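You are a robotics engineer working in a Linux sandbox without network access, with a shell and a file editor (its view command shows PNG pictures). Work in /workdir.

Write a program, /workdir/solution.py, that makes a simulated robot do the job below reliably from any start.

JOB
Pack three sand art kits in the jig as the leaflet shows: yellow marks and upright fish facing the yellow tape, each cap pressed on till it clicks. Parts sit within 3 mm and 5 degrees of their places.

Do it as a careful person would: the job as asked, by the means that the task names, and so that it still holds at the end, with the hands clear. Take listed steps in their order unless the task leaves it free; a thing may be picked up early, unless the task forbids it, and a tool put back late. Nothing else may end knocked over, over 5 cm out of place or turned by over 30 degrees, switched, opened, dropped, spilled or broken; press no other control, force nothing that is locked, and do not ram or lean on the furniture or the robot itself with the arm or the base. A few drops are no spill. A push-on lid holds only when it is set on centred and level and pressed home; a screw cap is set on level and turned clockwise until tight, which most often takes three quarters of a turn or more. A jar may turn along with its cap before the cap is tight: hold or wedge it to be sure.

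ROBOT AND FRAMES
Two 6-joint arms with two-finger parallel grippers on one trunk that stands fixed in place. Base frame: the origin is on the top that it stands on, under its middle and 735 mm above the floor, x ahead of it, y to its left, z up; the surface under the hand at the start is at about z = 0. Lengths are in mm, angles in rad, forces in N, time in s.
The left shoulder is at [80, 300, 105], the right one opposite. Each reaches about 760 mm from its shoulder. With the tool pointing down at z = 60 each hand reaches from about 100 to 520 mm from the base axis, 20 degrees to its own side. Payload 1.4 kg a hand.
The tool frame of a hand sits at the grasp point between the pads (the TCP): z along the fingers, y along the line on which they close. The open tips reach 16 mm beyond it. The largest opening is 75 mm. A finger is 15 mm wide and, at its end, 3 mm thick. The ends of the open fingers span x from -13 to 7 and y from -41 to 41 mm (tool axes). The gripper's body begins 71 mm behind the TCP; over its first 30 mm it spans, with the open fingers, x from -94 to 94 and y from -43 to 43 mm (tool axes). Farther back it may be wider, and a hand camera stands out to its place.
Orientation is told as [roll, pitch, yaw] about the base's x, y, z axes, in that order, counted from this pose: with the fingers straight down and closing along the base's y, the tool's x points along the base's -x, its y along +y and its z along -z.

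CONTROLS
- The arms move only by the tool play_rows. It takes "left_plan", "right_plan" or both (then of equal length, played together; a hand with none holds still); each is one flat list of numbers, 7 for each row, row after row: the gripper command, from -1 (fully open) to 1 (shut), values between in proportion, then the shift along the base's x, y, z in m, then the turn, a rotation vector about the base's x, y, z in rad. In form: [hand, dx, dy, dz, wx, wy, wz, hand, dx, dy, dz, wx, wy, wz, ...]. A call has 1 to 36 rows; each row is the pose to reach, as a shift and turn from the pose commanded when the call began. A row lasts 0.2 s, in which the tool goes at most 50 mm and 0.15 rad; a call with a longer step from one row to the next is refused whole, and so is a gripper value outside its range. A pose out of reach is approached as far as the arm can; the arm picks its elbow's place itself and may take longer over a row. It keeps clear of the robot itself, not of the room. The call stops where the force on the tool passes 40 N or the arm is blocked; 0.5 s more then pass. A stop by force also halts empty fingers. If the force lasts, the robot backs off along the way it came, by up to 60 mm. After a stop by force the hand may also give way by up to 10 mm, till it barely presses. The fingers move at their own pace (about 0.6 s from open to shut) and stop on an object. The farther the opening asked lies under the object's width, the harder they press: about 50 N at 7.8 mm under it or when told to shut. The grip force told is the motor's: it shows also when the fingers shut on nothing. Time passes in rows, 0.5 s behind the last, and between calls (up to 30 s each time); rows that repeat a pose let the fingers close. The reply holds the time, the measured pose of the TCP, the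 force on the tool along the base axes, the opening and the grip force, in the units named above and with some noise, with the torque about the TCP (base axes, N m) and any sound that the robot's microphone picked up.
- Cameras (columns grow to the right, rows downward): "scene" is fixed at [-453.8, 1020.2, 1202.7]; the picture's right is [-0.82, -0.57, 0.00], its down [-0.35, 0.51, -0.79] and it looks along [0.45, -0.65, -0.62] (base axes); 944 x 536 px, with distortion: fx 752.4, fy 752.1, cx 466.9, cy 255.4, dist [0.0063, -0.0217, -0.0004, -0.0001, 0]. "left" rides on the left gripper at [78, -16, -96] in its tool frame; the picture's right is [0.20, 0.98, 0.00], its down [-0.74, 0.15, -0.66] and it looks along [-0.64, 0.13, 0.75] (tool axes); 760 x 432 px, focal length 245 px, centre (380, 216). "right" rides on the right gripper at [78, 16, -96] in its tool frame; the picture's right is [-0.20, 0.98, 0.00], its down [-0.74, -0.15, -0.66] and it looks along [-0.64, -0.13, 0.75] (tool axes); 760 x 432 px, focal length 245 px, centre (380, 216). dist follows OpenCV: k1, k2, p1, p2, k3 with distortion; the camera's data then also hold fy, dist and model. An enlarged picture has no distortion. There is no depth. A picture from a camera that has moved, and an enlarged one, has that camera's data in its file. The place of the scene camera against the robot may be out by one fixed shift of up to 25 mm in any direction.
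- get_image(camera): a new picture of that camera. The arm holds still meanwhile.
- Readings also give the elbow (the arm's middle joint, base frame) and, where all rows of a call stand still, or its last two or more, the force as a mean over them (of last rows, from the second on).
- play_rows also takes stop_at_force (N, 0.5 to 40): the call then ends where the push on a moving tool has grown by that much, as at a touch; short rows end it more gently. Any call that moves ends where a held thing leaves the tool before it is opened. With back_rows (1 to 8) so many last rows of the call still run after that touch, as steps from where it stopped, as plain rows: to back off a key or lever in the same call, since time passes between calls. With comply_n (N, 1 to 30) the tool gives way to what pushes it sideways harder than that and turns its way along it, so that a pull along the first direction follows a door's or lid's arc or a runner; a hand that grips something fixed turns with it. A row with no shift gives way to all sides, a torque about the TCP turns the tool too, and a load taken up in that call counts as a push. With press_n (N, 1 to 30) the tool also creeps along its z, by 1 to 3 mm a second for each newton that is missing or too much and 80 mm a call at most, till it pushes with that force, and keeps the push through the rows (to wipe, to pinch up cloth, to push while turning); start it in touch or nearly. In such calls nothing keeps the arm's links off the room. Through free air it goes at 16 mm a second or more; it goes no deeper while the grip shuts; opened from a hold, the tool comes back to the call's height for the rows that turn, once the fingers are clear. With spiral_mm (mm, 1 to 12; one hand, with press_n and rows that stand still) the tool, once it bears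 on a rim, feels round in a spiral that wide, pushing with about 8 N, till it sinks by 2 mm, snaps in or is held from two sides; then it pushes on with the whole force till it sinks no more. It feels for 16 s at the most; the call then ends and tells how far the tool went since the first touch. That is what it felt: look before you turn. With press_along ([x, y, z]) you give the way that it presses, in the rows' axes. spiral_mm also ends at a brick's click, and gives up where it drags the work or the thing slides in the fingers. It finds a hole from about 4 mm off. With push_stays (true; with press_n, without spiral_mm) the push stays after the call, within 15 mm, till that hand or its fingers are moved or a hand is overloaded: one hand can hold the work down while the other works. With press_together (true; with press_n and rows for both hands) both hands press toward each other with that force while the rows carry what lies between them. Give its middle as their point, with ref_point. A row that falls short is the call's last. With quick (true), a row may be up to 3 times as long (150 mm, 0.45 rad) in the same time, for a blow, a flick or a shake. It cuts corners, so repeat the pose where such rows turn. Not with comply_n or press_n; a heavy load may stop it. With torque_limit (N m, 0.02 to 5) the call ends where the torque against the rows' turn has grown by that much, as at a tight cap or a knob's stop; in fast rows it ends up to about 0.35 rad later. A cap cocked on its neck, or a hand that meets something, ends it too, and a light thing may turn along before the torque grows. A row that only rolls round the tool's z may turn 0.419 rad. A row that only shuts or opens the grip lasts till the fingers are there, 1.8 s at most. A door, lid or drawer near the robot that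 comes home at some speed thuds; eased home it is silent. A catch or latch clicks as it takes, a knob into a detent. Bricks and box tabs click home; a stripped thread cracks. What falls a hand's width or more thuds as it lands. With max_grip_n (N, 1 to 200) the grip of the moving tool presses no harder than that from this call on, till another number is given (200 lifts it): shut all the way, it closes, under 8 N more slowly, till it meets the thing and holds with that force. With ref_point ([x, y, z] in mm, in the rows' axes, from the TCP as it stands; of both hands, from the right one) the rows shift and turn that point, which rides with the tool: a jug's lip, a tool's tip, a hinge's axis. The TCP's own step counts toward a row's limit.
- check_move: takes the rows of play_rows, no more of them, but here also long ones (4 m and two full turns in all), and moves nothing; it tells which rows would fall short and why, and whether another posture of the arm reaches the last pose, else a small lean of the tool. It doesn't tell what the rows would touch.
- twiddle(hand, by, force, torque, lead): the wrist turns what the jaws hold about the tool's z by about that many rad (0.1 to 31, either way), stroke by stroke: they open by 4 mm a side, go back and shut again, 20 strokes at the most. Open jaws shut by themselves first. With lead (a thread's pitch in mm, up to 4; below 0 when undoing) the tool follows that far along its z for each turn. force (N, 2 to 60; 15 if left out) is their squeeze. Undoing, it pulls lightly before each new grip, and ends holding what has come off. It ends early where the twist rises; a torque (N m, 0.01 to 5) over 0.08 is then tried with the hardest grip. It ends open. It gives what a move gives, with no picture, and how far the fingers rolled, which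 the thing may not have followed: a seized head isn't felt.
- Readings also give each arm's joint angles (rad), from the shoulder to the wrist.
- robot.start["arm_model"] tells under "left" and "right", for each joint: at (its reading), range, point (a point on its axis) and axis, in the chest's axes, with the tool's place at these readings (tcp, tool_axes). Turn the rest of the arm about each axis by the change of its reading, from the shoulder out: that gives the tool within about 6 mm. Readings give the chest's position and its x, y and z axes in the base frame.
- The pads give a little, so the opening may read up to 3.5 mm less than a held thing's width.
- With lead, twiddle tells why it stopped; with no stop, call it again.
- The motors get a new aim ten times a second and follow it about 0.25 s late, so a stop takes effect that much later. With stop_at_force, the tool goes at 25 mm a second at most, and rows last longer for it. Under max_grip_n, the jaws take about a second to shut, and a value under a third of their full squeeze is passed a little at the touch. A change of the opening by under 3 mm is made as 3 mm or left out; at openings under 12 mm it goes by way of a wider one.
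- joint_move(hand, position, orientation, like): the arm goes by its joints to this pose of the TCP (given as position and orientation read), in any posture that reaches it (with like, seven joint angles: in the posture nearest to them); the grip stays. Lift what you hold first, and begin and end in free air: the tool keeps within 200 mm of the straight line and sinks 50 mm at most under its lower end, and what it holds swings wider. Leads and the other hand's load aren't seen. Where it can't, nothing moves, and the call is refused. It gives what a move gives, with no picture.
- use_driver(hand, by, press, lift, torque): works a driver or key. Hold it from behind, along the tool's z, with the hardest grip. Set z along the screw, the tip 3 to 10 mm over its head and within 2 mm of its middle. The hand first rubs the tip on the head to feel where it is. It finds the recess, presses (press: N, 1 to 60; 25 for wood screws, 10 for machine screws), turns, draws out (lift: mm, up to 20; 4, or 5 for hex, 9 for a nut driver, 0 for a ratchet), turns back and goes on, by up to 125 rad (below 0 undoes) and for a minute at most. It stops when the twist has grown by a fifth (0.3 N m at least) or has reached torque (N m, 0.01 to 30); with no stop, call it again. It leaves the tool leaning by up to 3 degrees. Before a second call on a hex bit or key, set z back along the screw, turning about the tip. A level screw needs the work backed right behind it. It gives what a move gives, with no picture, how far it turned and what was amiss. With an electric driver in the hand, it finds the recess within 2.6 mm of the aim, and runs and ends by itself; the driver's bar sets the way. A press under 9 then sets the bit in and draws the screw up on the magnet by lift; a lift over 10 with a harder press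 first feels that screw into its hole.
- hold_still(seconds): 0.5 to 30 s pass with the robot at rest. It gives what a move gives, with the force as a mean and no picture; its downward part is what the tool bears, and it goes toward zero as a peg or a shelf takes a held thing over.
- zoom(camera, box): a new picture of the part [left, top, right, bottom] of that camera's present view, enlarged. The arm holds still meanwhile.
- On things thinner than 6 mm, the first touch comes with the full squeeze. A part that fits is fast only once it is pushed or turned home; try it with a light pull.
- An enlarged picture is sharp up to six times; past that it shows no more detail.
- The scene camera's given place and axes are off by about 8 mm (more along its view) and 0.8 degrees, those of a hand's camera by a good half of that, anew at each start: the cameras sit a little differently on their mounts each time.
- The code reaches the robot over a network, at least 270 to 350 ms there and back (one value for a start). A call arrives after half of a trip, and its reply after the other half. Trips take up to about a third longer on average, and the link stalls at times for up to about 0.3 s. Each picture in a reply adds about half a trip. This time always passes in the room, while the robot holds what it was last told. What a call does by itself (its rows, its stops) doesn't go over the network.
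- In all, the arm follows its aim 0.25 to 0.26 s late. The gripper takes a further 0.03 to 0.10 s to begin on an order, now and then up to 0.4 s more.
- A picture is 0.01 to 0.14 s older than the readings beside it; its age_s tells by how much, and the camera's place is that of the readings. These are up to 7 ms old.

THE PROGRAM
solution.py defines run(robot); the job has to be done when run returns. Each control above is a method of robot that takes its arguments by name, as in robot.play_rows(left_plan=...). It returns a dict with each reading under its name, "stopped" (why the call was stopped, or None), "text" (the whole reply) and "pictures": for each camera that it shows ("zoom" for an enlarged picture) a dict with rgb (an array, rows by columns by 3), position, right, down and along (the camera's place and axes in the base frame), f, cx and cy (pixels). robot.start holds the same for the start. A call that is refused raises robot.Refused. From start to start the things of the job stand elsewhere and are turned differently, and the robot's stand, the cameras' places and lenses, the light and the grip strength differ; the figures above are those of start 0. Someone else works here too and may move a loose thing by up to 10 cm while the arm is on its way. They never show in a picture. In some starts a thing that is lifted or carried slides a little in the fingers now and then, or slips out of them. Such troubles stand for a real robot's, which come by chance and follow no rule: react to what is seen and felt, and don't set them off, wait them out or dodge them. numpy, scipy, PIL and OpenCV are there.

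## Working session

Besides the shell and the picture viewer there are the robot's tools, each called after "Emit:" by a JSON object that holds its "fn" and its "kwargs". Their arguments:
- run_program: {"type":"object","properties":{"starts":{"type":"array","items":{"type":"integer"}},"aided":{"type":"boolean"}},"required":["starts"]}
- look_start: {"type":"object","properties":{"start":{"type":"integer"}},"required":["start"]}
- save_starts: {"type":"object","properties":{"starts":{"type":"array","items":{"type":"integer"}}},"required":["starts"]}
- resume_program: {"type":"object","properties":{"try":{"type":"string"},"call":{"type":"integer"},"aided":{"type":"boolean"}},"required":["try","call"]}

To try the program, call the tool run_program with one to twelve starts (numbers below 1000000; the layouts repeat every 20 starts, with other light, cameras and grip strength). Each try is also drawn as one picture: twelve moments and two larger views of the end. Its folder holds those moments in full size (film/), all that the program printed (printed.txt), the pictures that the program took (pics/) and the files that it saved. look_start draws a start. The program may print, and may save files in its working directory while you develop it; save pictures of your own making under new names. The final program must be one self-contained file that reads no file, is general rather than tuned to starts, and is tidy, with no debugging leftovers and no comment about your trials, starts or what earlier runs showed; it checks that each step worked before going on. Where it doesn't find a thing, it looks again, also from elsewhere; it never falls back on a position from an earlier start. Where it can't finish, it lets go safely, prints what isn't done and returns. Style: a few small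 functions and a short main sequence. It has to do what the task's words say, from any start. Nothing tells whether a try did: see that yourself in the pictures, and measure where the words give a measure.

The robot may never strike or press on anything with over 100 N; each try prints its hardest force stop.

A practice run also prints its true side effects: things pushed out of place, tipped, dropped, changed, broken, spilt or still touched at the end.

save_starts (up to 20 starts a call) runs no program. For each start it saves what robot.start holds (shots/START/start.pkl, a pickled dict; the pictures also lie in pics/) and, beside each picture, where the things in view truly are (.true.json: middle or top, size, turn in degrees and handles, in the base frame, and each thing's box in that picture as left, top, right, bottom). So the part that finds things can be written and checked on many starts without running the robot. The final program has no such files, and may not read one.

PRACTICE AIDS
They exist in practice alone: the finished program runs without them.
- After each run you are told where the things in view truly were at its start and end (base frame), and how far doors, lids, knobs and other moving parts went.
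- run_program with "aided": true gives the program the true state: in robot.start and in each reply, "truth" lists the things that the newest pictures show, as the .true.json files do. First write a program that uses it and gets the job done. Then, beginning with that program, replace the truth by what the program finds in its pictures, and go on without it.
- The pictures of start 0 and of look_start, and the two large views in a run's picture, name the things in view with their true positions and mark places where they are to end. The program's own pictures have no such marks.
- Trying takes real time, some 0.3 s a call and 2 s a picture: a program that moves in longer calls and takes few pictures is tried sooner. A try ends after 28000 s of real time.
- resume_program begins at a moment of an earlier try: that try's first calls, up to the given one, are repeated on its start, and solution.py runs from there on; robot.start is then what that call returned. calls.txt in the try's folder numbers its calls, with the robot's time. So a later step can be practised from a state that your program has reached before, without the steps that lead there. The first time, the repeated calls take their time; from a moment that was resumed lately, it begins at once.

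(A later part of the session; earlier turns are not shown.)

```bash
cd /workdir && cat src/d_kinematics.py src/g_plan.py src/h_arm.py
```

```text
# ---------------------------------------------------------------- kinematics

UPPER_ARM, FOREARM, ELBOW_BEND = 264.0, 252.25, 1.811
LOWER = np.array([-2.58, -1.536, 0.35, -1.536, -1.536, -2.059])
UPPER = np.array([2.58, 2.059, 3.054, 1.536, 1.536, 2.059])


def forward(base, joints):
    """The tool's pose for joint angles, and each joint's place and axis."""
    swing, shoulder, elbow, wrist, side, roll = np.moveaxis(joints, -1, 0)[..., None]
    out = np.concatenate([np.cos(swing), np.sin(swing), 0 * swing], -1)
    across = np.cross(UP, out)
    rise, pitch = ELBOW_BEND - shoulder - elbow, np.pi - shoulder - elbow - wrist
    link, zero = out * np.sin(pitch) - UP * np.cos(pitch), -out * np.cos(pitch) - UP * np.sin(pitch)
    z = link * np.cos(side) + across * np.sin(side)
    x = zero * np.cos(roll) + np.cross(z, zero) * np.sin(roll)
    places = np.cumsum([base + 0 * out, 20 * out, UPPER_ARM * (out * np.sin(shoulder) + UP * np.cos(shoulder)),
                        FOREARM * (out * np.cos(rise) + UP * np.sin(rise)), 74 * link, 40 * z], 0)
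    pose = np.zeros(out.shape[:-1] + (4, 4))
    pose[..., :3, :], pose[..., 3, 3] = np.stack([x, np.cross(z, x), z, places[4] + 44 * x + 166.4 * z], -1), 1
    axes = [UP + 0 * out, across, across, across, np.cross(link, across), z]
    return pose, np.moveaxis(places, 0, -2), np.stack(axes, -2)


def inverse(base, pose):
    """The joint angles for a pose of the tool, and how far (rad) the arm then is from being stretched."""
    x, z = pose[..., :3, 0], pose[..., :3, 2]
    centre = pose[..., :3, 3] - 44 * x - 166.4 * z - base
    swing = np.arctan2(centre[..., 1], centre[..., 0])
    out = np.stack([np.cos(swing), np.sin(swing), 0 * swing], -1)
    pitch, side = np.arctan2(dot(z, out), -z[..., 2]), np.arcsin(np.clip(dot(z, np.cross(UP, out)), -1, 1))
    far, high = dot(centre, out) - 20 - 74 * np.sin(pitch), centre[..., 2] + 74 * np.cos(pitch)
    span = np.hypot(far, high)
    bend = np.arccos(np.clip((span ** 2 - UPPER_ARM ** 2 - FOREARM ** 2) / (2 * UPPER_ARM * FOREARM), -1, 1))
    shoulder = np.arctan2(far, high) - np.arctan2(FOREARM * np.sin(bend), UPPER_ARM + FOREARM * np.cos(bend))
    elbow = bend + ELBOW_BEND - np.pi / 2
    zero = -out * np.cos(pitch)[..., None] - UP * np.sin(pitch)[..., None]
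    roll = np.arctan2(dot(x, np.cross(z, zero)), dot(x, zero))
    joints = np.stack([swing, shoulder, elbow, np.pi - pitch - shoulder - elbow, side, roll], -1)
    return joints, (UPPER_ARM + FOREARM - span) / 200


# ---------------------------------------------------------------- choosing grasps

Seat = namedtuple('Seat', 'parent local depth')    # a part rests here, and is free once risen by depth
HOVER = 17


class Kind:
    """A kind of part and the grasps that suit it: poses of the tool in the part's frame."""

    def __init__(self, name, shape, force, play, tilt, grasps, turns=(0,)):
        self.name, self.shape, self.force, self.tilt = name, shape, force, tilt
        self.turns = np.array([turn('z', angle) for angle in turns])
        pose, width, cost, sees_foot = map(np.array, zip(*grasps))
        part = Obstacles([(shape.boxes, HERE)])
        body = np.vstack([CAMERA_BALLS * (1, 0, 1, 1), BODY_BALLS])
        fits = (part.distance(apply(pose, body[:, :3])) - body[:, 3]).min(1) > 3
        self.pose, self.width, self.cost, self.sees_foot = pose[fits], width[fits], cost[fits], sees_foot[fits]
        self.gap, finger = self.width + play, FINGER_BALLS[:, :3] * (1, 0, 1)
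        self.lowest = (apply(self.pose, finger)[..., 2] - FINGER_BALLS[:, 3]).min(1)
        backs = np.arange(20, 140, 5)
        gaps = part.distance(apply(self.pose[:, None] @ shift(z=-backs), finger)) - FINGER_BALLS[:, 3]
        self.standoff = backs[(gaps.min(2) > 8).argmax(1)]

    def nearest(self, pose):
        """The grasp that is most like this pose of the tool."""
        return separation(self.pose, pose).argmin()

    def sink(self, depth):
        """For each grasp, how deep it brings the part into a seat before the fingers must let go."""
        return np.minimum(depth, self.lowest - 17 if depth > 50 else np.full(len(self.pose), np.inf))

    def shares(self):
        """For each two grasps, from 0 to 1, how freely two hands can hold the part with them at once."""
        balls = np.array([hand_balls(0, gap) for gap in self.gap])
        points = np.concatenate([apply(self.pose @ shift(z=-back), balls[..., :3]) for back in (0, 30)], 1)
        radii, bulky, room = np.tile(balls[..., 3], 2), np.tile(np.arange(balls.shape[1]) < BULK - len(LINK_RADII), 2), []
        for pose, gap in zip(self.pose, self.gap):
            hand, body = Obstacles([(hand_boxes(gap), pose)]), Obstacles([(hand_boxes(gap)[4:], pose)])
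            room.append(np.minimum((hand.distance(points) - radii).min(1), (body.distance(points) - radii)[:, bulky].min(1) - 30))
        return np.clip(np.minimum(room, np.transpose(room)) / 10, 0, 1)


def upright_grasps(sides, width, half, xs, heights, best_height, cost=0):
    """Grasps from above on an upright part; for placing it, its foot must be in the camera's view."""
    for side, x, z, lean in itertools.product(sides, xs, heights, (-45, -30, -22, -15, -7, 0, 7, 15, 22, 30, 37, 45, 60)):
        pose = shift(x, 0, z) @ turn('y', -lean) @ DOWN
        foot = apply(inv(pose), np.array([[-half, 0, 0]]))[0]
        yield (turn('z', side) @ pose, width, cost + abs(lean - 5) / 200 + abs(x) / 250 + abs(z - best_height) / 250,
               3 < np.degrees(np.arctan2(78 - foot[0], foot[2] + 96)) < 30.5)


def other_grasps(axes, width, points, angles, cost=0.1):
    """Grasps that close along the y of these axes, with the fingertips at these points of the part."""
    for side, point, angle in itertools.product((0, 180), points, angles):
        pose = shift(*point) @ axes @ turn('y', angle) @ turn('z', side) @ DOWN @ shift(z=-16)
        yield pose, width, cost + max(abs(angle - np.median(angles)) - 45, 0) / 30, False


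FACES, EDGES, HEIGHTS, BELOW = (0, 180), (90, 270), (52, 60, 68, 76, 88, 100), (135, 180, 225)
CASES = Kind('case', CASE, 40, 24, 5, [
    *upright_grasps(FACES, 23, 47, (-32, -16, 0, 16, 32), (88,), 88),
    *other_grasps(HERE, 19, [(0, 0, 30)], BELOW),
    *other_grasps(HERE, 19, [(17, 0, 40)], (90,)),
    *other_grasps(HERE, 19, [(-17, 0, 40)], (-90,))])
BOARDS = Kind('board', BOARD, 50, 28, 10, [
    *upright_grasps(FACES, 2, 42, (-30, 0, 30), HEIGHTS, 72),
    *other_grasps(HERE, 2, [(0, 0, 26)], BELOW)])
STRIPS = Kind('strip', STRIP, 30, 28, 10, [
    *upright_grasps(FACES, 6, 12, (0,), HEIGHTS, 72),
    *upright_grasps(EDGES, 25, 3, (0,), HEIGHTS, 72, 0.15),
    *other_grasps(HERE, 6, [(0, 0, 24)], (160, 180, 200)),
    *other_grasps(turn('z', 90), 25, [(0, -1.5, 35)], (90,), 1.5),
    *other_grasps(turn('z', 270), 25, [(0, 1.5, 35)], (90,), 1.5)])
STICKS = Kind('stick', STICK, 40, 28, 10, [
    *upright_grasps((0,), 6, 3, (0,), HEIGHTS[:5], 72),
    *other_grasps(HERE, 6, [(0, 0, 24)], (180,)),
    *other_grasps(HERE, 6, [(-1.5, 0, 35)], (90,), 1.5)], range(0, 360, 15))
CAPS = Kind('cap', CAP, 45, 14, 4, [
    *upright_grasps(FACES, 24, 49, (-32, -16, 0, 16, 32), (28,), 28),
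    *other_grasps(turn('x', 90), 32.5, [(x, 7, 16.25) for x in (-37, 37)], (-60, -30, -15, 0, 15, 30, 60)),
    *other_grasps(turn('x', 90) @ turn('z', 90), 36, [(0, 6, 42)], (-30, -15, 0), 0.2),
    *other_grasps(HERE, 24, [(24, 0, 16)], (90, 135)),
    *other_grasps(HERE, 24, [(-24, 0, 16)], (-90, -135))], (0, 180))


def entry(arm, pose, depth, sink, tilt):
    """The pose of a part that is sunk so far in its seat.  At the mouth it leans toward the arm's
    shoulder, which lets the arm reach higher; deeper in, it stands nearly upright."""
    mouth = pose[..., :3, 3] + UP * depth
    axis = np.cross(mouth - arm.joints.origin(), UP)
    angle = np.radians(tilt) * np.interp(sink, np.array([3, 12, 22, 45]) * min(depth / 25, 1), (1, 0.65, 0.3, 0.1))
    step = np.zeros(np.broadcast_shapes(axis.shape[:-1], np.shape(sink)) + (6,))
    step[..., :3], step[..., 3:] = mouth, axis / np.linalg.norm(axis, axis=-1, keepdims=True) * angle[..., None]
    return twist(step) @ shift(z=-np.asarray(sink)) @ shift(*np.moveaxis(-pose[..., :3, 3], -1, 0)) @ pose


def ease(arm, kind, pose, depth, obstacles, tilt=0):
    """For each grasp, from 0 to 1, how easily the arm takes or leaves a part at this pose with it;
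    and how the part is best taken to be turned for that."""
    pose, sink = pose @ kind.turns[:, None], kind.sink(depth)
    low, middle, high = [entry(arm, pose, depth, d, tilt) @ kind.pose for d in (sink, np.minimum(sink, 22), -HOVER)]
    back = shift(z=10) @ low if depth > 50 else low @ shift(z=-kind.standoff)
    joints, margin = arm.solve(np.stack([low, back, high, middle]))
    score = np.minimum(margin.min(0) / 0.12, 1.0) * (sink >= min(depth, 18))
    for gap in np.unique(kind.gap):
        able = (score > 0) & (kind.gap == gap)
        if able.any():
            room = obstacles.clearance(arm, joints[:3, able].reshape(-1, 6), hand_balls(arm.side, gap))
            score[able] = np.minimum(score[able], room.reshape(3, -1).min(0) / 5)
    return np.maximum(score.max(0), 0), score.argmax(0)


def best_route(kind, taking, leaving):
    """The chain of (arm, grasp) that best leads from taking a part to leaving it, and its worth.
    Both tables tell how easy that is for each arm and grasp; each further link is a hand-over."""
    def price(table):
        return np.where(table > 0.05, 1 - table, np.inf)

    ahead, links = [price(leaving * kind.sees_foot) + kind.cost], []
    for _ in range(3):
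        totals = price(taking) + np.array(ahead)
        if totals.min() < 0.5 * len(ahead):
            break
        options = price(kind.shares) + ahead[-1][::-1, None] + 0.5
        links.append(options.argmin(2))
        ahead.append(options.min(2) + kind.cost / 2)
    totals = price(taking) + np.array(ahead)
    count, arm, grasp = np.unravel_index(totals.argmin(), totals.shape)
    route = [(arm, grasp)]
    for link in links[:count][::-1]:
        route.append((1 - route[-1][0], link[route[-1]]))
    return totals.min(), route


def meeting(giver, taker, hold, grasp, backs, obstacles):
    """A pose in free air where one arm can hold a part out and the other can take it."""
    poses = shift(*RNG.uniform((150, -150, 200), (400, 150, 480), (5000, 3)).T)
    poses[:, :3, :3] = Rotation.random(len(poses), random_state=RNG).as_matrix()
    for size in (1, 0.6, 0.3, 0):
        solved = [arm.solve(np.stack([poses @ pose, poses @ pose @ shift(z=-back)]))
                  for arm, pose, back in zip((giver, taker), (hold, grasp), backs)]
        score = np.minimum(solved[0][1], solved[1][1]).min(0)
        best = np.argsort(-score)[:60]
        bodies = []
        for arm, (joints, _) in zip((giver, taker), solved):
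            room = obstacles.clearance(arm, joints[:, best].reshape(-1, 6), hand_balls(arm.side, 60))
            score[best] = np.minimum(score[best], room.reshape(2, -1).min(0) / 200)
            bodies.append(arm_balls(arm.joints.origin(), joints[0, best], hand_balls(arm.side, 60)))
        for (links, _), (others, radii) in (bodies, bodies[::-1]):
            room = np.linalg.norm(links[:, :len(LINK_RADII), None] - others[:, None], axis=3) - LINK_RADII[:, None] - radii
            score[best] = np.minimum(score[best], (room.min((1, 2)) - 20) / 200)
        best = best[np.argsort(-score[best])[:20]]
        steps = RNG.normal(size=(60, 20, 6)) * size * (50, 50, 50, 0.3, 0.3, 0.3)
        poses = np.vstack([poses[best], *(poses[best] @ twist(steps))])
    return poses[0], score[best[0]]


# ---------------------------------------------------------------- an arm

SLOP = spread(HERE, 1.3, 0.5)    # what the joints' errors leave unexplained of the tool's pose
REST = np.array([0, -0.3, 1.05, 0.45, 0, 0])
Hold = namedtuple('Hold', 'part kind grasp gap')


class Arm:
    def __init__(self, cell, name, side):
        self.cell, self.name, self.side = cell, name, side
        self.base = np.array([60, 300 * side, 105.0])
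        self.joints = Joints(cell.belief, Frame(cell.belief, None, shift(*self.base), spread(HERE, 8, 0)))
        self.tool = Thing(cell.belief, None, self.joints, HERE, SLOP)
        self.grip, self.hold, self.lead = -1, None, np.zeros(3)
        self.read(cell.robot.start)
        self.camera = Camera(cell.belief, cell.robot, name, self.tool, self.told, spread(HERE, 4, 0.3))

    def read(self, reply):
        self.told = shift(*reply[self.name + '_position']) @ turn('xyz', np.degrees(reply[self.name + '_orientation'])) @ DOWN
        self.gap, self.force = reply[self.name + '_finger_gap'], np.array(reply[self.name + '_contact_force'])
        joints = inverse(self.base, self.told)[0]
        self.tool.fade(np.exp(-np.linalg.norm(joints - self.joints.read)), SLOP)
        self.joints.read, self.tool.shape = joints, fingers(round(self.gap))

    def other(self):
        return self.cell.arms[self.side > 0]

    def posture(self):
        return self.joints.read + self.joints.error

    def solve(self, poses):
        """The postures for poses of the tool, and how far (rad) they keep from the arm's limits."""
        joints, slack = inverse(self.joints.origin(), poses @ inv(self.tool.local))
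        read = joints - self.joints.error
        return joints, np.minimum(np.minimum(read - LOWER, UPPER - read).min(-1), slack)

    def balls(self):
        balls = hand_balls(self.side, self.gap)
        return np.vstack([balls, part_balls(self.hold.part.shape, self.hold.part.local)]) if self.hold else balls

    def body(self):
        """The arm as an obstacle for the other one."""
        tool, places, _ = forward(self.joints.origin(), self.posture())
        links = np.column_stack(arm_balls(self.joints.origin(), self.posture(), np.zeros((0, 4))))
        return Obstacles([(hand_boxes(self.gap), tool)], np.vstack([links, np.c_[np.linspace(*places[1:3], 6), np.full(6, 45)]]))

    def gauge(self, drops=(0,)):
        """A function that tells for postures the room left to the things, and that to the other arm, which may yet drop."""
        def rooms(joints):
            points, radii = arm_balls(self.joints.origin(), joints, balls)
            apart = np.min([other.distance(points + drop * UP) - radii for drop in drops], (0, 2))
            return np.stack([obstacles.clearance(self, joints, balls), apart], 1)

        obstacles, other, balls = self.cell.obstacles(self), self.other().body(), self.balls()
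        return rooms

    def shapes(self):
        """The hand and the two long links, which may hide things from a camera."""
        _, places, axes = forward(self.joints.origin(), self.posture())
        links = shift(*places[1:3].T)
        for link, way in zip(links, np.diff(places[1:4], axis=0) / [[UPPER_ARM], [FOREARM]]):
            link[:3, :3] = np.c_[np.cross(axes[1], way), axes[1], way]
        return [(self.tool.shape, self.tool.world())] + [(LINK, link) for link in links]

    def play(self, steps, **options):
        """Plays rows (shift in mm, turn), and keeps count of how far the command leads the tool."""
        plan = np.c_[np.full(len(steps), self.grip), steps * (1e-3, 1e-3, 1e-3, 1, 1, 1)]
        reply = self.cell.robot.play_rows(**{self.name + '_plan': plan.ravel().tolist()}, **options)
        self.lead = self.lead + steps[-1, :3] + self.told[:3, 3] - reply[self.name + '_position']
        self.cell.snaps += 'snap' in str(reply.get('heard'))
        for arm in self.cell.arms:
            arm.read(reply)
        if self.hold and self.gap < self.hold.gap - max(0.6, self.hold.gap / 4):
            self.hold.part.lose()
            self.hold = None
            raise Setback('a part slipped out of the fingers')
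        if reply['stopped']:
            raise Setback(reply['stopped'])

    def push(self, way, rows):
        self.play(np.linspace(0, np.r_[way, 0, 0, 0], rows + 1)[1:])

    def relax(self):
        """Takes back the command's lead, so that the tool no longer presses."""
        self.push(-self.lead, int(np.linalg.norm(self.lead) / 10) + 1)

    def follow(self, postures, pace=40):
        """Takes the tool through some postures, by at most `pace` mm a row, and tells whether it got there."""
        poses = np.vstack([[self.told], forward(self.base, np.array(postures) - self.joints.error)[0]])
        steps = untwist(inv(poses[:-1]) @ poses[1:])
        lasts = np.maximum(np.linalg.norm(steps[:, :3], axis=1), np.linalg.norm(steps[:, 3:], axis=1) * 330) / pace
        clock = np.r_[0, np.cumsum(lasts + 1e-6)]
        place = np.interp(np.linspace(0, clock[-1], int(clock[-1]) + 2)[1:], clock, np.arange(len(poses)))
        leg = np.minimum(place.astype(int), len(steps) - 1)
        rows, origin = poses[leg] @ twist(steps[leg] * (place - leg)[:, None]), self.told
        for chunk in np.array_split(rows, len(rows) // 24 + 1):
            self.play(np.c_[chunk[:, :3, 3] - origin[:3, 3], untwist(chunk @ inv(origin))[:, 3:]])
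            origin = chunk[-1]
            if separation(origin, self.told, 150) > 28:
                return False
        return True

    def slide(self, *poses, pace=15):
        """Moves the tool straight through some poses nearby."""
        joints, margin = self.solve(np.array(poses))
        if margin.min() < -0.04 or not self.follow(joints, pace):
            raise Setback('a pose is out of reach')

    def travel(self, goal):
        """Goes to a posture, round whatever is in the way; if it is halted, it gives the other arm a wider berth."""
        def free(joints):
            far = np.linalg.norm(joints[:, None] - ends, axis=2)[..., None]
            needed = np.minimum(room + 30 * far, np.maximum(room - 2, 8) + (30, 2 * berth) * np.maximum(far - 0.3, 0))
            return (rooms(joints) > np.minimum(needed.min(1), (18, berth))).all(1)

        for berth in (50, 75, 100):
            ends, rooms = np.array([self.posture(), goal]), self.gauge()
            room = rooms(ends) - 1
            way = find_way(*ends, free)
            if self.follow(way, rooms(way).min(1).clip(12, 40)):
                return
        raise Setback('an arm is held up')

    def reach(self, *poses):
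        """Travels to the first of these poses that is easy to reach, or else to the last."""
        joints, margin = self.solve(np.array(poses))
        easy = (margin > 0.04) & (self.gauge()(joints).min(1) > 6)
        if not easy.any() and margin[-1] < -0.02:
            raise Setback('a pose is out of reach')
        self.travel(joints[easy.argmax() if easy.any() else -1])

    def park(self):
        if abs(self.posture() - REST).max() > 0.2:
            self.travel(REST)

    def aim_at(self, point, distance, sides):
        """Brings the camera to where it sees a point well, clear of the fingers and at best from one of these sides."""
        obstacles, other, rooms = self.cell.obstacles(self), self.other().body(), self.gauge((0, 80))
        joints = RNG.uniform(LOWER + 0.15, UPPER - 0.15, (40000, 6))
        joints[:, 0] = np.arctan2(*(point - self.base)[1::-1]) + joints[:, 0] / 2
        for size in (0.3, 0.2, 0.1, 0):
            cameras = forward(self.joints.origin(), joints)[0] @ self.camera.local
            sight = point - cameras[:, :3, 3]
            far = np.linalg.norm(sight, axis=1)
            x, y, z = np.einsum('nc,nck->kn', sight / far[:, None], cameras[:, :3, :3])
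            flaw = (2 * x ** 2 + 5 * (y + 0.38) ** 2 + 5 * (z - 0.92) ** 2 + 8 * np.maximum(y + 0.25, 0)
                    + 1.5 * abs(np.log(far / distance)) + 2 * (sight @ np.transpose(sides)).min(1) / far)
            best = np.argsort(flaw)[:900]
            rays = point - sight[best, None] * np.linspace(0.15, 0.9, 14)[:, None]
            view = np.minimum(obstacles.distance(rays), other.distance(rays)).min(1)
            room = rooms(joints[best])
            flaw = flaw[best] + np.clip(2 - view / 10, 0, 3) + np.maximum((35, 65) - room, 0).sum(1) / 12
            joints = joints[best[np.argsort(flaw)[:30]]]
            joints = np.vstack([joints, *(joints + RNG.normal(size=(29, 30, 6)) * size)]).clip(LOWER + 0.15, UPPER - 0.15)
        if room[flaw.argmin()].min() < 20:
            raise Setback('no place to look from')
        self.travel(joints[0])

    def set_gap(self, gap, force=200):
        self.grip = float(np.clip(1 - 2 * gap / 75, -1, 1))
        self.play(np.zeros((1, 6)), max_grip_n=force)
```

```bash
cd /workdir && cat src/i_cell.py src/j_survey.py
```

```text
# ---------------------------------------------------------------- the work place

TRUNK = np.reshape([(-150, 48, -48, 48, 0, 70), (-150, 25, -30, 30, 0, 800), (20, 100, 260, 340, 0, 130),
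                    (20, 100, -340, -260, 0, 130), (-900, -130, -900, 900, 0, 900), (730, 900, -900, 900, 0, 900)], (-1, 3, 2))
LOW_AIR = np.reshape((110, 900, -900, 900, 0, 135), (1, 3, 2))


def surroundings(right, left, far):
    """Boxes for what stands round the job's things: baskets and walls beside them, the leaflet behind."""
    beside = np.reshape([(150, 900, -1999, right - 25, 0, 90), (150, 900, left + 40, 1999, 0, 80),
                         (-900, 900, -1999, right - 230, 0, 900), (-900, 900, left + 400, 1999, 0, 900)], (-1, 3, 2))
    return [(beside, HERE), (np.reshape((0, 300, right + 60, left - 120, 0, 305), (1, 3, 2)), shift(far) @ turn('y', 30))]


def level_doubt(pose, mm, degrees, rise=0.0, tilt=0.0):
    """The doubt of a thing that may have slid and turned on the table."""
    return spread(inv(pose) @ shift(*pose[:3, 3]), (mm, mm, rise), (tilt, tilt, degrees))


class Cell:
    """The robot and all that it knows of the table."""

    def __init__(self, robot):
        self.robot, self.belief, self.things, self.failures, self.snaps = robot, Belief(), [], [], 0
        self.keep_out = surroundings(-520, 560, 400) + surroundings(min(robot.start['right_position'][1] + 130, -200), 300, 400)
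        self.arms = [Arm(self, 'left', 1), Arm(self, 'right', -1)]
        self.scene = Camera(self.belief, robot, 'scene', None, HERE, spread(HERE, 15, 0.8))
        self.probe = Thing(self.belief, None, None, HERE, np.zeros((6, 6)))

    def add(self, shape, parent=None, local=NOWHERE, doubt=np.zeros((6, 6)), depth=0):
        self.things.append(Thing(self.belief, shape, parent, local, doubt, depth))
        return self.things[-1]

    def all(self, *shapes):
        return [thing for thing in self.things if thing.shape in shapes]

    def obstacles(self, arm=None, but=()):
        """The things that a moving arm must keep clear of; with no arm given, only what stands on the table."""
        tools = [other.tool for other in self.arms if arm in (other, None)]
        boxes = [(thing.shape.boxes, thing.world()) for thing in self.things if thing not in but and thing.parent not in tools]
        unsure = any(thing.lost() for thing in self.things) and arm and arm.told[2, 3] > 170
        return Obstacles(boxes + [(TRUNK, HERE)] + self.keep_out + [(LOW_AIR, HERE)] * bool(unsure))

    def riders(self, thing):
        return [(rider.shape, inv(thing.world()) @ rider.world()) for rider in self.things if rider.rides(thing)]

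    def measure(self, view, thing, stand_in=None, tries=3):
        """Fits a thing to a view, near to where it, or a stand-in, is believed to be."""
        view.pose, frame = view.camera.world(), stand_in or thing
        others = [(other.shape, other.world()) for other in self.things if other is not thing and not other.rides(thing)]
        others += [shape for arm in self.arms for shape in arm.shapes()[arm.tool is thing:]]
        return fit(view, thing.shape, self.riders(thing), frame.world(), others, self.belief.doubt(frame, view.camera), tries)

    def observe(self, view, thing, least=0.3):
        """Learns a thing's pose from a view, and tells whether the view shows it."""
        found = self.measure(view, thing)
        if found.merit > least:
            self.belief.learn(thing, view.camera, found)
        return found.merit > least

    def track(self, view, thing, doubt, swings=(0,)):
        """Observes a thing that has probably stayed in place, but may have shifted within this doubt,
        and swung about its parent's y by one of these angles; gives the best fit."""
        best, swung = self.measure(view, thing), None
        least = max(best.merit + 0.12, 0.4)
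        for swing in swings:
            if best.merit < (0.5 if swing else 0.7):
                self.probe.put(thing.parent, turn('y', swing) @ thing.local, doubt)
                found = self.measure(view, thing, self.probe)
                if found.merit > max(least + 0.1 * bool(swing), best.merit):
                    best, swung = found, self.probe.local
        if swung is not None:
            thing.local = swung
            thing.loosen(doubt)
        if best.merit > 0.25:
            self.belief.learn(thing, view.camera, best)
        return best

    def look(self, arm):
        """Takes a picture and brings the jig, rack and tray, and with them the arm, up to date."""
        view = arm.camera.picture()
        for thing in self.all(JIG, RACK, TRAY):
            thing.loosen(level_doubt(thing.world(), 0.4, 0.1))
            marks = apply(inv(arm.camera.world()) @ thing.world(), thing.shape.marks)
            known = np.linalg.norm(self.belief.doubt(thing, arm.camera)[:3]) < 70
            if known and (view.shows(marks) & (dot(marks, marks) < 600 ** 2)).mean() > 0.7:
                self.observe(view, thing, 0.45)
        return view

    def overview(self, point, arm=None):
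        """A view of a place from above, by the given hand or else by the nearer one."""
        arm = arm or self.arms[int(point[1] < 0)]
        arm.other().park()
        arm.aim_at(np.r_[point[:2], 0], 350, [UP])
        view = self.look(arm)
        self.observe(view, arm.tool, 0.4)
        return view

    def find(self, view, thing, rests, area, sure):
        """Searches a view for a thing that lies anywhere in an area, and tells whether it was found.
        Only what is found for sure is learnt from; else a glimpse will do."""
        def trial(pose, tries):
            self.probe.put(None, pose, level_doubt(pose, size / 25, 5, *rests.uneven))
            found = self.measure(view, thing, self.probe, tries)
            apart = taken.distance(apply(found.pose, thing.shape.bounds.mean(1)[None]))[0] > 0
            return found.merit * np.sqrt(found.share) * apart, pose, found

        view.pose, size = view.camera.world(), np.ptp(thing.shape.bounds, axis=1).max()
        taken = Obstacles([(TRUNK, HERE)] + [(other.shape.boxes, other.world()) for other in self.things
                                             if other is not thing and not other.rides(thing)])
        guesses = hunt(view, thing.shape.carrying(self.riders(thing)), rests.poses, area) + [thing.world()] * (not thing.lost())
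        trials = [trial(pose, 1) for pose in guesses]
        trials += [trial(pose, 3) for _, pose, _ in sorted(trials, key=lambda trial: -trial[0])[:3]]
        merit, pose, found = max(trials, key=lambda trial: trial[0], default=(0, None, None))
        if merit < (0.42 if sure else 0.27):
            return False
        thing.put(None, pose, level_doubt(pose, 60, 20, *rests.uneven))
        if sure:
            self.belief.learn(thing, view.camera, found)
        return True


# ---------------------------------------------------------------- finding the things

TABLE_AREA = (130, 460, -560, 620)
RACK_SLOTS = ((BOARD, -50, (0.8, 1, 0.3), (1.5, 0.3, 0.8)), (STRIP, 33, (1, 1, 0.3), (2.5, 1.5, 3)), (STICK, 85, (1, 1, 0.3), (3, 3, 0)))
Rests = namedtuple('Rests', 'poses uneven')    # how a thing may lie, give or take some mm in height and degrees in tilt
LEVEL, ON_TRAY = Rests([HERE], (0, 0)), Rests([shift(z=9), shift(z=21) @ turn('x', 90)], (4, 3))


def tumbled(shape):
    """How a dropped part may have come to rest: standing, or lying and rolled any way."""
    lying = turn('y', 0 if shape is CAP else 90) @ shift(*-shape.bounds.mean(1))
    poses = [HERE] + [turn('x', roll) @ lying for roll in range(0, 360, 30 if shape is CAP else 180)]
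    return Rests([shift(z=5 - apply(pose, shape.marks)[:, 2].min()) @ pose for pose in poses], (5, 10))


def near(thing, reach):
    return ((thing.last if thing.lost() else thing.world())[:2, 3:] + (-reach, reach)).ravel()


def confirm(cell, thing, rests, reach):
    """Looks from close by where a thing is believed to be, and tells whether it is within reach of that."""
    view = cell.overview(thing.world()[:2, 3])
    if thing.depth:
        view = view.camera.picture(apply(thing.world(), thing.shape.marks * 3))
    return cell.find(view, thing, rests, near(thing, reach), True)


def locate(cell, things, rests, area):
    """Searches an area for lost things, by the scene camera and then by the hands from one place after
    another.  What is glimpsed must also show in a second view from close by."""
    x0, x1, y0, y1 = area
    for attempt in range(10):
        if attempt:
            view = cell.overview(((x0 + x1) / 2, y0 + (y1 - y0) * (0.1 + 0.8 * ((attempt * 0.618 + 0.1) % 1))))
        else:
            view = cell.scene.picture(np.array(list(itertools.product((x0, x1), (y0, y1), (0, 100)))))
        for thing in [thing for thing in things if thing.lost() and cell.find(view, thing, rests, area, False)]:
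            if not confirm(cell, thing, rests, 80):
                thing.lose()
        if not any(thing.lost() for thing in things):
            return
    raise Setback('something of the job is not to be seen')


def survey(cell):
    """Finds the jig, the rack, the tray and the caps, and learns from them how far the arms are out."""
    jig, rack, tray = [cell.add(shape) for shape in (JIG, RACK, TRAY)]
    for y in ROWS:
        cell.add(CASE, tray, shift(58, y, 11), spread(HERE, (0.8, 0.8, 0.3), (0.5, 0.3, 0.8)), 14)
        for shape, x, mm, degrees in RACK_SLOTS:
            cell.add(shape, rack, shift(x, y, 12), spread(HERE, mm, degrees), 21.5)
    for arm in cell.arms:
        arm.follow(np.linspace(arm.posture() - (0, 0.35, 0, 0, 0, 0), REST, 20))
    locate(cell, [jig, rack, tray], LEVEL, TABLE_AREA)
    marks = np.concatenate([apply(thing.world(), thing.shape.marks) for thing in (rack, tray)])
    cell.keep_out = surroundings(marks[:, 1].min(), marks[:, 1].max(), apply(rack.world(), RACK.marks)[:, 0].max())
    for arm in cell.arms[::-1]:
        for thing in sorted((jig, rack, tray), key=lambda thing: -arm.side * thing.world()[1, 3])[:2] * 2:
            cell.overview(thing.world()[:2, 3], arm)
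    locate(cell, [cell.add(CAP, depth=10) for _ in POCKETS], ON_TRAY, near(tray, 160))


def take_stock(cell, kind):
    """Looks anew for whatever may have been moved or dropped."""
    for arm in sorted(cell.arms, key=lambda arm: bool(arm.hold)):
        arm.park()
    loose = [part for part in cell.all(kind.shape) if not part.parent]
    for thing in cell.all(JIG, RACK, TRAY) + loose:
        usual = (ON_TRAY if thing.shape is CAP else tumbled(thing.shape)) if thing in loose else LEVEL
        if thing.lost() or not confirm(cell, thing, usual, 130):
            thing.lose()
            locate(cell, [thing], tumbled(thing.shape) if thing in loose else LEVEL, near(thing, 250))
```

```bash
cd /workdir && cat src/k_act.py; cat devtail.py
```

```text
# ---------------------------------------------------------------- handling parts

def corners(thing, low=-np.inf, high=np.inf):
    """The corners of a thing, or of its slice between two heights."""
    bounds = np.vstack([thing.shape.bounds[:2], thing.shape.bounds[2].clip(low, high)])
    return apply(thing.world(), np.array(list(itertools.product(*bounds))))


def slip(part):
    """How a held part may have slid and swung between the pads."""
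    return spread(inv(part.local), (5, 0.1, 7), (0.2, 7, 0.2))


def note_hold(arm, part, kind, grasp, local):
    """Notes that a part lies flat between the pads, as near to this pose in the tool's frame as that allows."""
    pose = kind.pose[grasp]
    off = untwist(local @ pose) * (1, 0, 1, 0, 1, 0)
    part.put(arm.tool, twist(off) @ inv(pose), spread(pose, (0.8, 0.3, 0.8), (0.6, 0.8, 0.6)))
    arm.hold = Hold(part, kind, grasp, arm.gap)


def watch(cell, watcher, holder, point):
    """Brings the free hand's camera to where it sees a held part side on, and finds how that sits in the fingers."""
    part, kind, grasp, _ = holder.hold
    note_hold(holder, part, kind, grasp, part.local)
    tool, before = holder.tool.world(), inv(part.local)
    watcher.aim_at(point, 300, [0.8 * side * tool[:3, 1] + 0.6 * UP for side in (-1, 1)])
    cell.observe(cell.look(watcher), holder.tool)
    view = watcher.camera.picture(np.vstack([corners(part), tool[:3, 3] + np.r_[np.eye(3), -np.eye(3)] * 70]))
    cell.track(view, part, slip(part), (0, 20, -20, 40, -40, 60, -60, 80, -80))
    if separation(before, inv(part.local)) > 14:
        holder.hold = holder.hold._replace(grasp=kind.nearest(inv(part.local)))
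        raise Setback(f'a {kind.name} has slid in the fingers')


def take(cell, arm, kind, part, grasp, spin):
    """Closes the fingers on a part, guided by the hand's camera."""
    def goal(back):
        return part.world() @ spin @ kind.pose[grasp] @ shift(z=-back)

    width, back = kind.width[grasp], kind.standoff[grasp]
    arm.set_gap(kind.gap[grasp])
    arm.reach(goal(back + 25), goal(back + 12), goal(back))
    view = cell.look(arm)
    if part.parent and not cell.observe(view, part.parent) and part.parent.shape in (RACK, TRAY):
        raise Setback(f'the holder of a {kind.name} is not where it was')
    for step in (back, 10):
        view = arm.camera.picture(corners(part))
        if part.parent:
            seen = cell.observe(view, part, 0.2)
        else:
            seen = cell.track(view, part, level_doubt(part.world(), 6, 6, 2, 2)).merit > 0.25
        if not seen and not arm.other().hold:
            raise Setback(f'a {kind.name} is not where it was')
        arm.slide(goal(step))
    cell.observe(arm.camera.picture(corners(part)), part)
    arm.slide(goal(4))
    arm.slide(goal(0))
    arm.set_gap(0, kind.force)
    if not max(width - 4.5, 0.5) < arm.gap < width + 3:
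        arm.set_gap(kind.gap[grasp])
        arm.slide(goal(back))
        raise Setback(f'the fingers missed a {kind.name}')
    note_hold(arm, part, kind, grasp, inv(arm.tool.world()) @ part.world() @ spin)


def let_go(arm, way=None):
    """Opens the fingers and draws them back, by a step in the tool's frame or else till they are clear."""
    (_, kind, grasp, _), arm.hold = arm.hold, None
    arm.set_gap(kind.gap[grasp])
    arm.slide(arm.tool.world() @ (shift(z=-kind.standoff[grasp]) if way is None else way))


def lifted(cell, arm, holder, point):
    """Whether a rack or tray has come up at this point of it, along with a part that is stuck there."""
    cell.probe.put(None, holder.world(), level_doubt(holder.world(), 4, 2, 8, 5))
    view = arm.camera.picture()
    if cell.measure(view, holder).merit > 0.6:
        return False
    found = cell.measure(view, holder, cell.probe)
    return found.merit < 0.25 or (found.pose @ inv(holder.world()) @ point)[2] > point[2] + 7


def pick_up(cell, arm, kind, part, grasp, spin):
    """Takes a part and draws it straight up; if it is stuck in its holder, it is put down again."""
    holder, local, foot = part.parent, part.local, part.world()[:, 3]
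    take(cell, arm, kind, part, grasp, spin)
    start = arm.tool.world()
    for rise in np.arange(4, part.depth + 3, 7):
        arm.slide(shift(z=rise) @ start, pace=4)
    arm.slide(shift(z=part.depth + HOVER) @ start, pace=8)
    if holder and holder.shape in (RACK, TRAY):
        holder.loosen(level_doubt(holder.world(), 1.5, 0.7))
        if lifted(cell, arm, holder, foot):
            arm.slide(start, pace=5)
            part.put(holder, local, spread(HERE, 1, 2))
            let_go(arm)
            raise Setback(f'a {kind.name} was stuck in its holder')
    if arm.solve(shift(z=part.depth + HOVER + 15) @ start)[1] > 0.03:
        arm.slide(shift(z=part.depth + HOVER + 15) @ start)


def hand_over(cell, giver, taker, grasp):
    part, kind, held, _ = giver.hold
    pose, ease = meeting(giver, taker, inv(part.local), kind.pose[grasp], kind.standoff[[held, grasp]] + 25, cell.obstacles())
    if ease < 0.03:
        kind.shares[held, grasp] /= 2
        raise Setback('the hands have no place to meet')
    taker.park()
    giver.reach(pose @ inv(part.local))
    watch(cell, taker, giver, corners(part).mean(0))
    take(cell, taker, kind, part, grasp, HERE)
    let_go(giver, shift(z=-kind.standoff[held] - 20))


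class Insertion:
    """Puts the part that an arm holds into a seat, while the other hand's camera watches."""

    def __init__(self, cell, arm, seat, spin):
        self.cell, self.arm, self.watcher, self.seat, self.spin, self.offset = cell, arm, arm.other(), seat, spin, HERE
        self.part, self.kind, self.grasp, _ = arm.hold
        self.deepest = self.kind.sink(seat.depth)[self.grasp]
        for self.tilt in np.linspace(0, self.kind.tilt, 4):
            if arm.solve(self.goal(-HOVER - 8))[1] > 0.08:
                break

    def goal(self, sink):
        pose = self.seat.parent.world() @ self.seat.local @ self.spin @ self.offset
        return entry(self.arm, pose, self.seat.depth, sink, self.tilt) @ inv(self.part.local)

    def approach(self):
        self.watcher.park()
        self.arm.reach(self.goal(-HOVER - 25), self.goal(-HOVER - 12), self.goal(-HOVER))
        if not self.cell.observe(self.cell.look(self.arm), self.seat.parent, 0.25):
            raise Setback(f'the place for a {self.kind.name} is not where it was')
        watch(self.cell, self.watcher, self.arm, corners(self.part, high=0).mean(0))
        self.line_up(-HOVER)

    def line_up(self, sink):
        """Holds the part over the seat and finds with both cameras how the two lie to each other."""
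        self.arm.slide(self.goal(sink), pace=8)
        self.seat.parent.loosen(level_doubt(self.seat.parent.world(), 0.2, 0.1))
        foot = corners(self.part, high=50)
        for arm in (self.watcher, self.arm):
            view = arm.camera.picture(np.vstack([foot, foot - UP * 40]))
            self.cell.observe(view, self.seat.parent)
            if arm is self.watcher:
                self.cell.track(view, self.part, slip(self.part))
            else:
                self.cell.observe(view, self.part)

    def lower(self):
        """Lowers the part step by step and tells whether it went in; if it is held up, it is raised again."""
        self.arm.lead = np.zeros(3)
        sinks = [sink for sink in (-4, 0, 9, 19, 31, 45) if sink < self.deepest - 4] + [self.deepest]
        for step, sink in enumerate(sinks):
            self.arm.slide(self.goal(sink), pace=4)
            lag = ((self.arm.tool.world() - self.goal(sink)) @ self.part.local)[2, 3]
            say('      lag', sink, [], [float(lag)], 'lead', self.arm.lead)
            if lag > 6.5:
                self.arm.push(UP * 3 - self.arm.lead, 4)
                self.arm.slide(*[self.goal(above) for above in sinks[step::-1] if above <= max(sink - lag - 5, -4)], pace=6)
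                return False
        self.arm.relax()
        return True

    def release(self):
        """Lets the part sink to the bottom of its seat, and looks whether it did."""
        self.part.settle(self.seat)
        let_go(self.arm, shift(*self.arm.tool.world()[2, :3] * 10) if self.seat.depth > 50 else None)
        for arm in (self.watcher, self.arm):
            found = self.cell.track(arm.camera.picture(corners(self.part)), self.part, spread(HERE, (1, 1, 15), (2, 2, 1)))
            if found.merit > 0.2 or found.count < 90:
                return
        self.part.lose()
        raise Setback(f'a {self.kind.name} is not in its place')

    def run(self):
        snaps = self.cell.snaps
        self.approach()
        for _ in range(4):
            say('      poke', untwist(self.offset), 'tilt', self.tilt)
            self.line_up(-8)
            if self.lower():
                self.release()
                self.part.home = self.cell.snaps > snaps if self.kind is CAPS else self.part.proud() < 3
                return
            self.offset = twist(RNG.normal(size=6) * (1, 0.7, 0, 0, 0, 0.012))
        self.arm.slide(self.goal(-HOVER), pace=6)
        raise Setback(f'a {self.kind.name} would not go in')


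def pressing(cell, kind, part, gap):
    """The arm that best presses on the middle of a part's top, and its tool's pose in the part's frame."""
    angles = np.array(list(itertools.product(EDGES if kind is BOARDS else FACES, range(-45, 46, 5), (-8, 0, 8))))
    poses = shift(z=kind.shape.boxes[0, 2, 1]) @ np.array([turn('ZYX', row) for row in angles]) @ DOWN @ shift(z=-16)
    scores = []
    for arm in cell.arms:
        joints, margin = arm.solve(shift(z=[[0], [25]]) @ part.world() @ poses)
        room = cell.obstacles(but=[part]).clearance(arm, joints[1], hand_balls(arm.side, gap))
        scores.append(np.minimum(margin.min(0) / 0.12, room / 20).clip(max=1) - abs(angles) @ (0, 0.01, 0.04))
    index, best = np.unravel_index((scores + RNG.normal(size=np.shape(scores)) * 0.02).argmax(), np.shape(scores))
    return cell.arms[index], poses[best]


def press(cell, kind, part):
    """Presses a part home with the fingertips.  On a cap they stand astride the tab, and press till it clicks."""
    def home():
        if kind is CAPS:
            return cell.snaps > snaps
        return (arm.tool.world() @ inv(pose))[2, 3] < (part.parent.world() @ part.seat.local)[2, 3] + 2

    gap, force, snaps = (14, 31, cell.snaps) if kind is CAPS else (0, 12, None)
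    arm, pose = pressing(cell, kind, part, gap)
    arm.other().park()
    arm.set_gap(gap)
    arm.reach(*shift(z=[50, 37, 25]) @ part.world() @ pose)
    cell.look(arm)
    for rise in (25, 20, 6):
        cell.observe(arm.camera.picture(corners(part, low=kind.shape.bounds[2, 1] - 50)), part)
        arm.slide(shift(z=rise) @ part.world() @ pose, pace=6)
    above, arm.lead = arm.tool.world(), np.zeros(3)
    while not home() and (arm.force[2] < force or arm.lead[2] > -15) and arm.lead[2] > -120:
        arm.push(-UP * (8 if arm.force[2] < 20 else 5), 3)
    part.home = home()
    arm.relax()
    part.home |= home()
    arm.slide(shift(z=19) @ above, pace=8)
    if not part.home:
        part.depth, part.seat = part.depth - part.proud(), None
        raise Setback(f'a {kind.name} would not go home')
    part.settle(part.seat)


def set_down(cell, arm):
    """Lays the held part on a free spot of the table."""
    part, kind, grasp, _ = arm.hold
    rests = np.array([shift(z=-4) @ pose for pose in tumbled(part.shape).poses])
    spots = twist(RNG.uniform((*TABLE_AREA[::2], 0, 0, 0, -np.pi), (*TABLE_AREA[1::2], 0, 0, 0, np.pi), (4000, 6)))
    poses = spots @ rests[RNG.integers(len(rests), size=len(spots))] @ inv(part.local)
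    joints, margin = arm.solve(shift(z=[[0], [30]]) @ poses)
    room = cell.obstacles(arm).clearance(arm, joints[0], hand_balls(arm.side, kind.gap[grasp]))
    best = np.min([margin.min(0) * 200, arm.gauge()(joints[1]).min(1), room + 15], 0).argmax()
    arm.travel(joints[1, best])
    arm.slide(poses[best], pace=5)
    part.put(None, part.world(), spread(HERE, 3, 3))
    let_go(arm)


# ---------------------------------------------------------------- the job

def plan(cell, kind, seats):
    """The part to be packed next, its seat, the route there, and how the part is to be turned at both ends."""
    def tables(thing, pose, depth, tilt, but):
        obstacles = cell.obstacles(but=but)
        scores, spins = np.array([ease(arm, kind, pose, depth, obstacles, tilt) for arm in cell.arms]).transpose(1, 0, 2)
        for failed, index, grasp in cell.failures:
            if failed is thing:
                scores[index, grasp] /= 2
        return scores, spins.astype(int)

    holders = [arm for arm in cell.arms if arm.hold]
    if holders:
        parts, taking = [holders[0].hold.part], np.zeros((1, 2, 2, len(kind.pose)), int)
        taking[0, 0, cell.arms.index(holders[0]), holders[0].hold.grasp] = 1
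    else:
        parts = [part for part in cell.all(kind.shape) if not part.seat]
        taking = [tables(part, part.world(), part.depth, 0, [part]) for part in parts]
    seats = [seat for seat in seats if not any(thing.seat is seat for thing in cell.things)]
    leaving = [tables(seat, seat.parent.world() @ seat.local, seat.depth, kind.tilt,
                      [part for part in parts if part.parent is seat.parent]) for seat in seats]
    routes = [[best_route(kind, start[0], end[0]) for end in leaving] for start in taking]
    costs = np.minimum([[cost for cost, _ in row] for row in routes], 99)
    p, s = min(zip(*linear_sum_assignment(costs)), key=lambda pair: costs[pair] - 50 * parts[pair[0]].rides(cell.all(JIG)[0]))
    if costs[p, s] == 99:
        cell.failures.clear()
        raise Setback(f'no {kind.name} can be brought to its place')
    route = routes[p][s][1]
    return parts[p], seats[s], route, kind.turns[[taking[p][1][route[0]], leaving[s][1][route[-1]]]]


def advance(cell, kind, seats):
    """Takes the next step with a part: picks it up, hands it over, puts it in or presses it home."""
    for part in cell.all(kind.shape):
        if part.seat and not part.home:
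            return press(cell, kind, part)
    part, seat, route, spins = plan(cell, kind, seats)
    arm, holds = cell.arms[route[0][0]], any(arm.hold for arm in cell.arms)
    try:
        if not holds:
            arm.other().park()
            pick_up(cell, arm, kind, part, route[0][1], spins[0])
        elif len(route) > 1:
            hand_over(cell, arm, arm.other(), route[1][1])
        else:
            Insertion(cell, arm, seat, spins[1]).run()
    except Setback:
        cell.failures.append((seat if holds else part, *route[-1 if holds else 0]))
        raise


def unpacked(cell, kind):
    return len(POCKETS) - sum(part.home for part in cell.all(kind.shape))


def pack(cell, kind, seats):
    """Fills the seats with parts of one kind; after a setback, the robot takes stock before it goes on."""
    setbacks, upset = 0, False
    while unpacked(cell, kind):
        try:
            if upset:
                take_stock(cell, kind)
            upset = False
            advance(cell, kind, seats)
        except Setback:
            setbacks, upset = setbacks + 1, True
            if setbacks > 10:
                raise


def withdraw(cell):
    """Lays down what is still held, and takes both hands clear."""
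    for arm in sorted(cell.arms, key=lambda arm: bool(arm.hold)):
        with contextlib.suppress(Setback, cell.robot.Refused):
            if arm.hold:
                set_down(cell, arm)
            arm.park()


def run(robot):
    cell = Cell(robot)
    contents = {BOARDS: ((0, 5.6, 2), 106), STRIPS: ((-22, -2.73, 2), 106), STICKS: ((28.05, -2.71, 2), 106),
                CAPS: ((0, 0, 93.6), 14.4)}
    try:
        survey(cell)
        pack(cell, CASES, [Seat(cell.all(JIG)[0], shift(x, 0, 10.5), 29.5) for x in POCKETS])
        for kind, (place, depth) in contents.items():
            pack(cell, kind, [Seat(case, shift(*place), depth) for case in cell.all(CASE)])
    except (Setback, robot.Refused) as trouble:
        missing = [f'{unpacked(cell, kind)} x {kind.name}' for kind in (CASES, *contents) if unpacked(cell, kind)]
        print(f'Gave up: {trouble}.  Not packed: {", ".join(missing)}.')
    withdraw(cell)


# ---- development only
def yaw_of(pose): return np.degrees(np.arctan2(pose[1, 0], pose[0, 0]))
import pickle, time, traceback, sys
np.set_printoptions(precision=2,suppress=True,linewidth=200)
LOG=[];NAMES={id(v):k for k,v in list(globals().items()) if isinstance(v,Shape)}
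def nm(s): return NAMES.get(id(s),'fingers')
def gapof(s): return None if id(s) in NAMES else round(2*float(s.quads[8,0,1]))
def ref(s): return nm(s) if id(s) in NAMES else gapof(s)
STATE={'n':0,'out':open('log.txt','w'),'cell':None}
def say(*a): print(*a,file=STATE['out'],flush=True)
class Rec:
    def __init__(s,robot): s.r=robot;s.start=robot.start;s.Refused=robot.Refused
    def __getattr__(s,k):
        def call(**a):
            r=getattr(s.r,k)(**a);STATE['n']+=1;STATE['last']=r
            for p in r.get('pictures',{}).values(): p['n']=STATE['n']
            if 'truth' in r: LOG.append(('truth',STATE['n'],r['truth']))
            if k=='play_rows':
                h='left' if 'left_plan' in a else 'right';pl=np.reshape(a[h+'_plan'],(-1,7))
                LOG.append(('play',STATE['n'],h,pl,{x:y for x,y in a.items() if 'plan' not in x},{x[len(h)+1:]:y for x,y in r.items() if x.startswith(h)},r['stopped']))
                o={x:y for x,y in a.items() if 'plan' not in x}
                extra={x:y for x,y in r.items() if not x.startswith(('left','right','chest','arm_model')) and x not in('text','pictures','truth','time') and y is not None}
                say(f"#{STATE['n']} t={r['time']:.0f} {h} rows={len(pl)} d={pl[-1,1:4]*1000} p={np.array(r[h+'_position'])} f={np.array(r[h+'_contact_force'])} gap={r[h+'_finger_gap']}",o or '',extra or '')
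                if r['stopped'] or 'press_n' in o or 'ound' in r['text'] or 'heard' in r['text']: say('   TEXT',' | '.join(l for l in r['text'].split('\n') if not l.startswith(('left','right','chest','time')))[:600])
            else: say(f"#{STATE['n']} {k}",a)
            return r
        return call
_vi=View.__init__
def _vinit(s,p,c=None):
    _vi(s,p,c);s.n=p.get('n',0);s.told=s.pose.copy()
View.__init__=_vinit
_fit=fit
def fit(view,shape,riders,guess,others,doubt,tries):
    views=[view];f=_fit(view,shape,riders,guess,others,doubt,tries)
    LOG.append(('fit',STATE['n'],[(v.n,v.pose.copy(),v.told[:3,3],v.f,v.centre) for v in views],ref(shape),[(ref(s),p) for s,p in riders],guess,[(ref(s),p.astype(np.float32)) for s,p in others],doubt,tuple(f)))
    d=untwist(inv(guess)@f.pose);d[3:]=np.degrees(d[3:]);sd=np.sqrt((doubt**2).sum(1));sd[3:]=np.degrees(sd[3:])
    if not STATE.get('quiet'): say(f'    fit[{len(LOG)-1}] {nm(shape)} merit {f.merit:.2f} n {f.count} sh {f.share:.2f} step {d} sd {sd}')
    return f
_find=Cell.find
def _f(s,view,thing,*a):
    STATE['quiet']=1;k=len(LOG);r=_find(s,view,thing,*a);STATE['quiet']=0
    m=sorted([(round(float(l[-1][0]*l[-1][2]**.5),2),i+k) for i,l in enumerate(LOG[k:]) if l[0]=='fit'])[::-1][:4]
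    say('    find',view.camera.name,nm(thing.shape),r,m,thing.world()[:3,3],round(yaw_of(thing.world()),1),thing.world()[2,:3]);return r
Cell.find=_f
def _wrap(name):
    f=globals()[name]
    def g(*a,**k):
        say('>>',name,*[getattr(x,'name',None) or (nm(x.shape)+str(x.world()[:3,3].round()) if isinstance(x,Thing) else x if isinstance(x,(int,np.integer)) else '') for x in a]);return f(*a,**k)
    globals()[name]=g
for _n in ('survey','locate','take','put','hand_over','take_stock','press','set_down'):
    if _n in globals(): _wrap(_n)
_ia=Insertion.approach
def _a(s): say('>> put',s.arm.name,s.kind.name,s.grasp);_ia(s)
Insertion.approach=_a
_ci=Cell.__init__
def _c(s,r): STATE['cell']=s;_ci(s,r)
Cell.__init__=_c
_si=Setback.__init__
def _s(s,*a): STATE.setdefault('sb',[]).append(f"#{STATE['n']} {str(a[0])[:70]}");say('!! SETBACK',*a);_si(s,*a)
Setback.__init__=_s
_run=run
def run(robot):
    t0=time.process_time()
    try: _run(Rec(robot))
    except Exception: print(traceback.format_exc().split('\n')[-2][:150]);traceback.print_exc(file=STATE['out'])
    c=STATE['cell']
    for t in c.things: say('END',nm(t.shape),apply(t.world(),t.shape.bounds.mean(1)[None])[0],round(yaw_of(t.world()),1),t.home)
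    for a in c.arms: say('ARM',a.name,np.degrees(a.joints.error),a.joints.origin()-a.base,a.camera.local[:3,3])
    print('cpu %.0f calls %d'%(time.process_time()-t0,STATE['n']),STATE.get('sb',''))
    pickle.dump(LOG,open('log.pkl','wb'))
_tr=Arm.follow
def _t(s,*a,**k):
    r=_tr(s,*a,**k)
    if not r: say('!! HALTED',s.name);STATE.setdefault('sb',[]).append(f"#{STATE['n']} halted")
    return r
Arm.follow=_t
```

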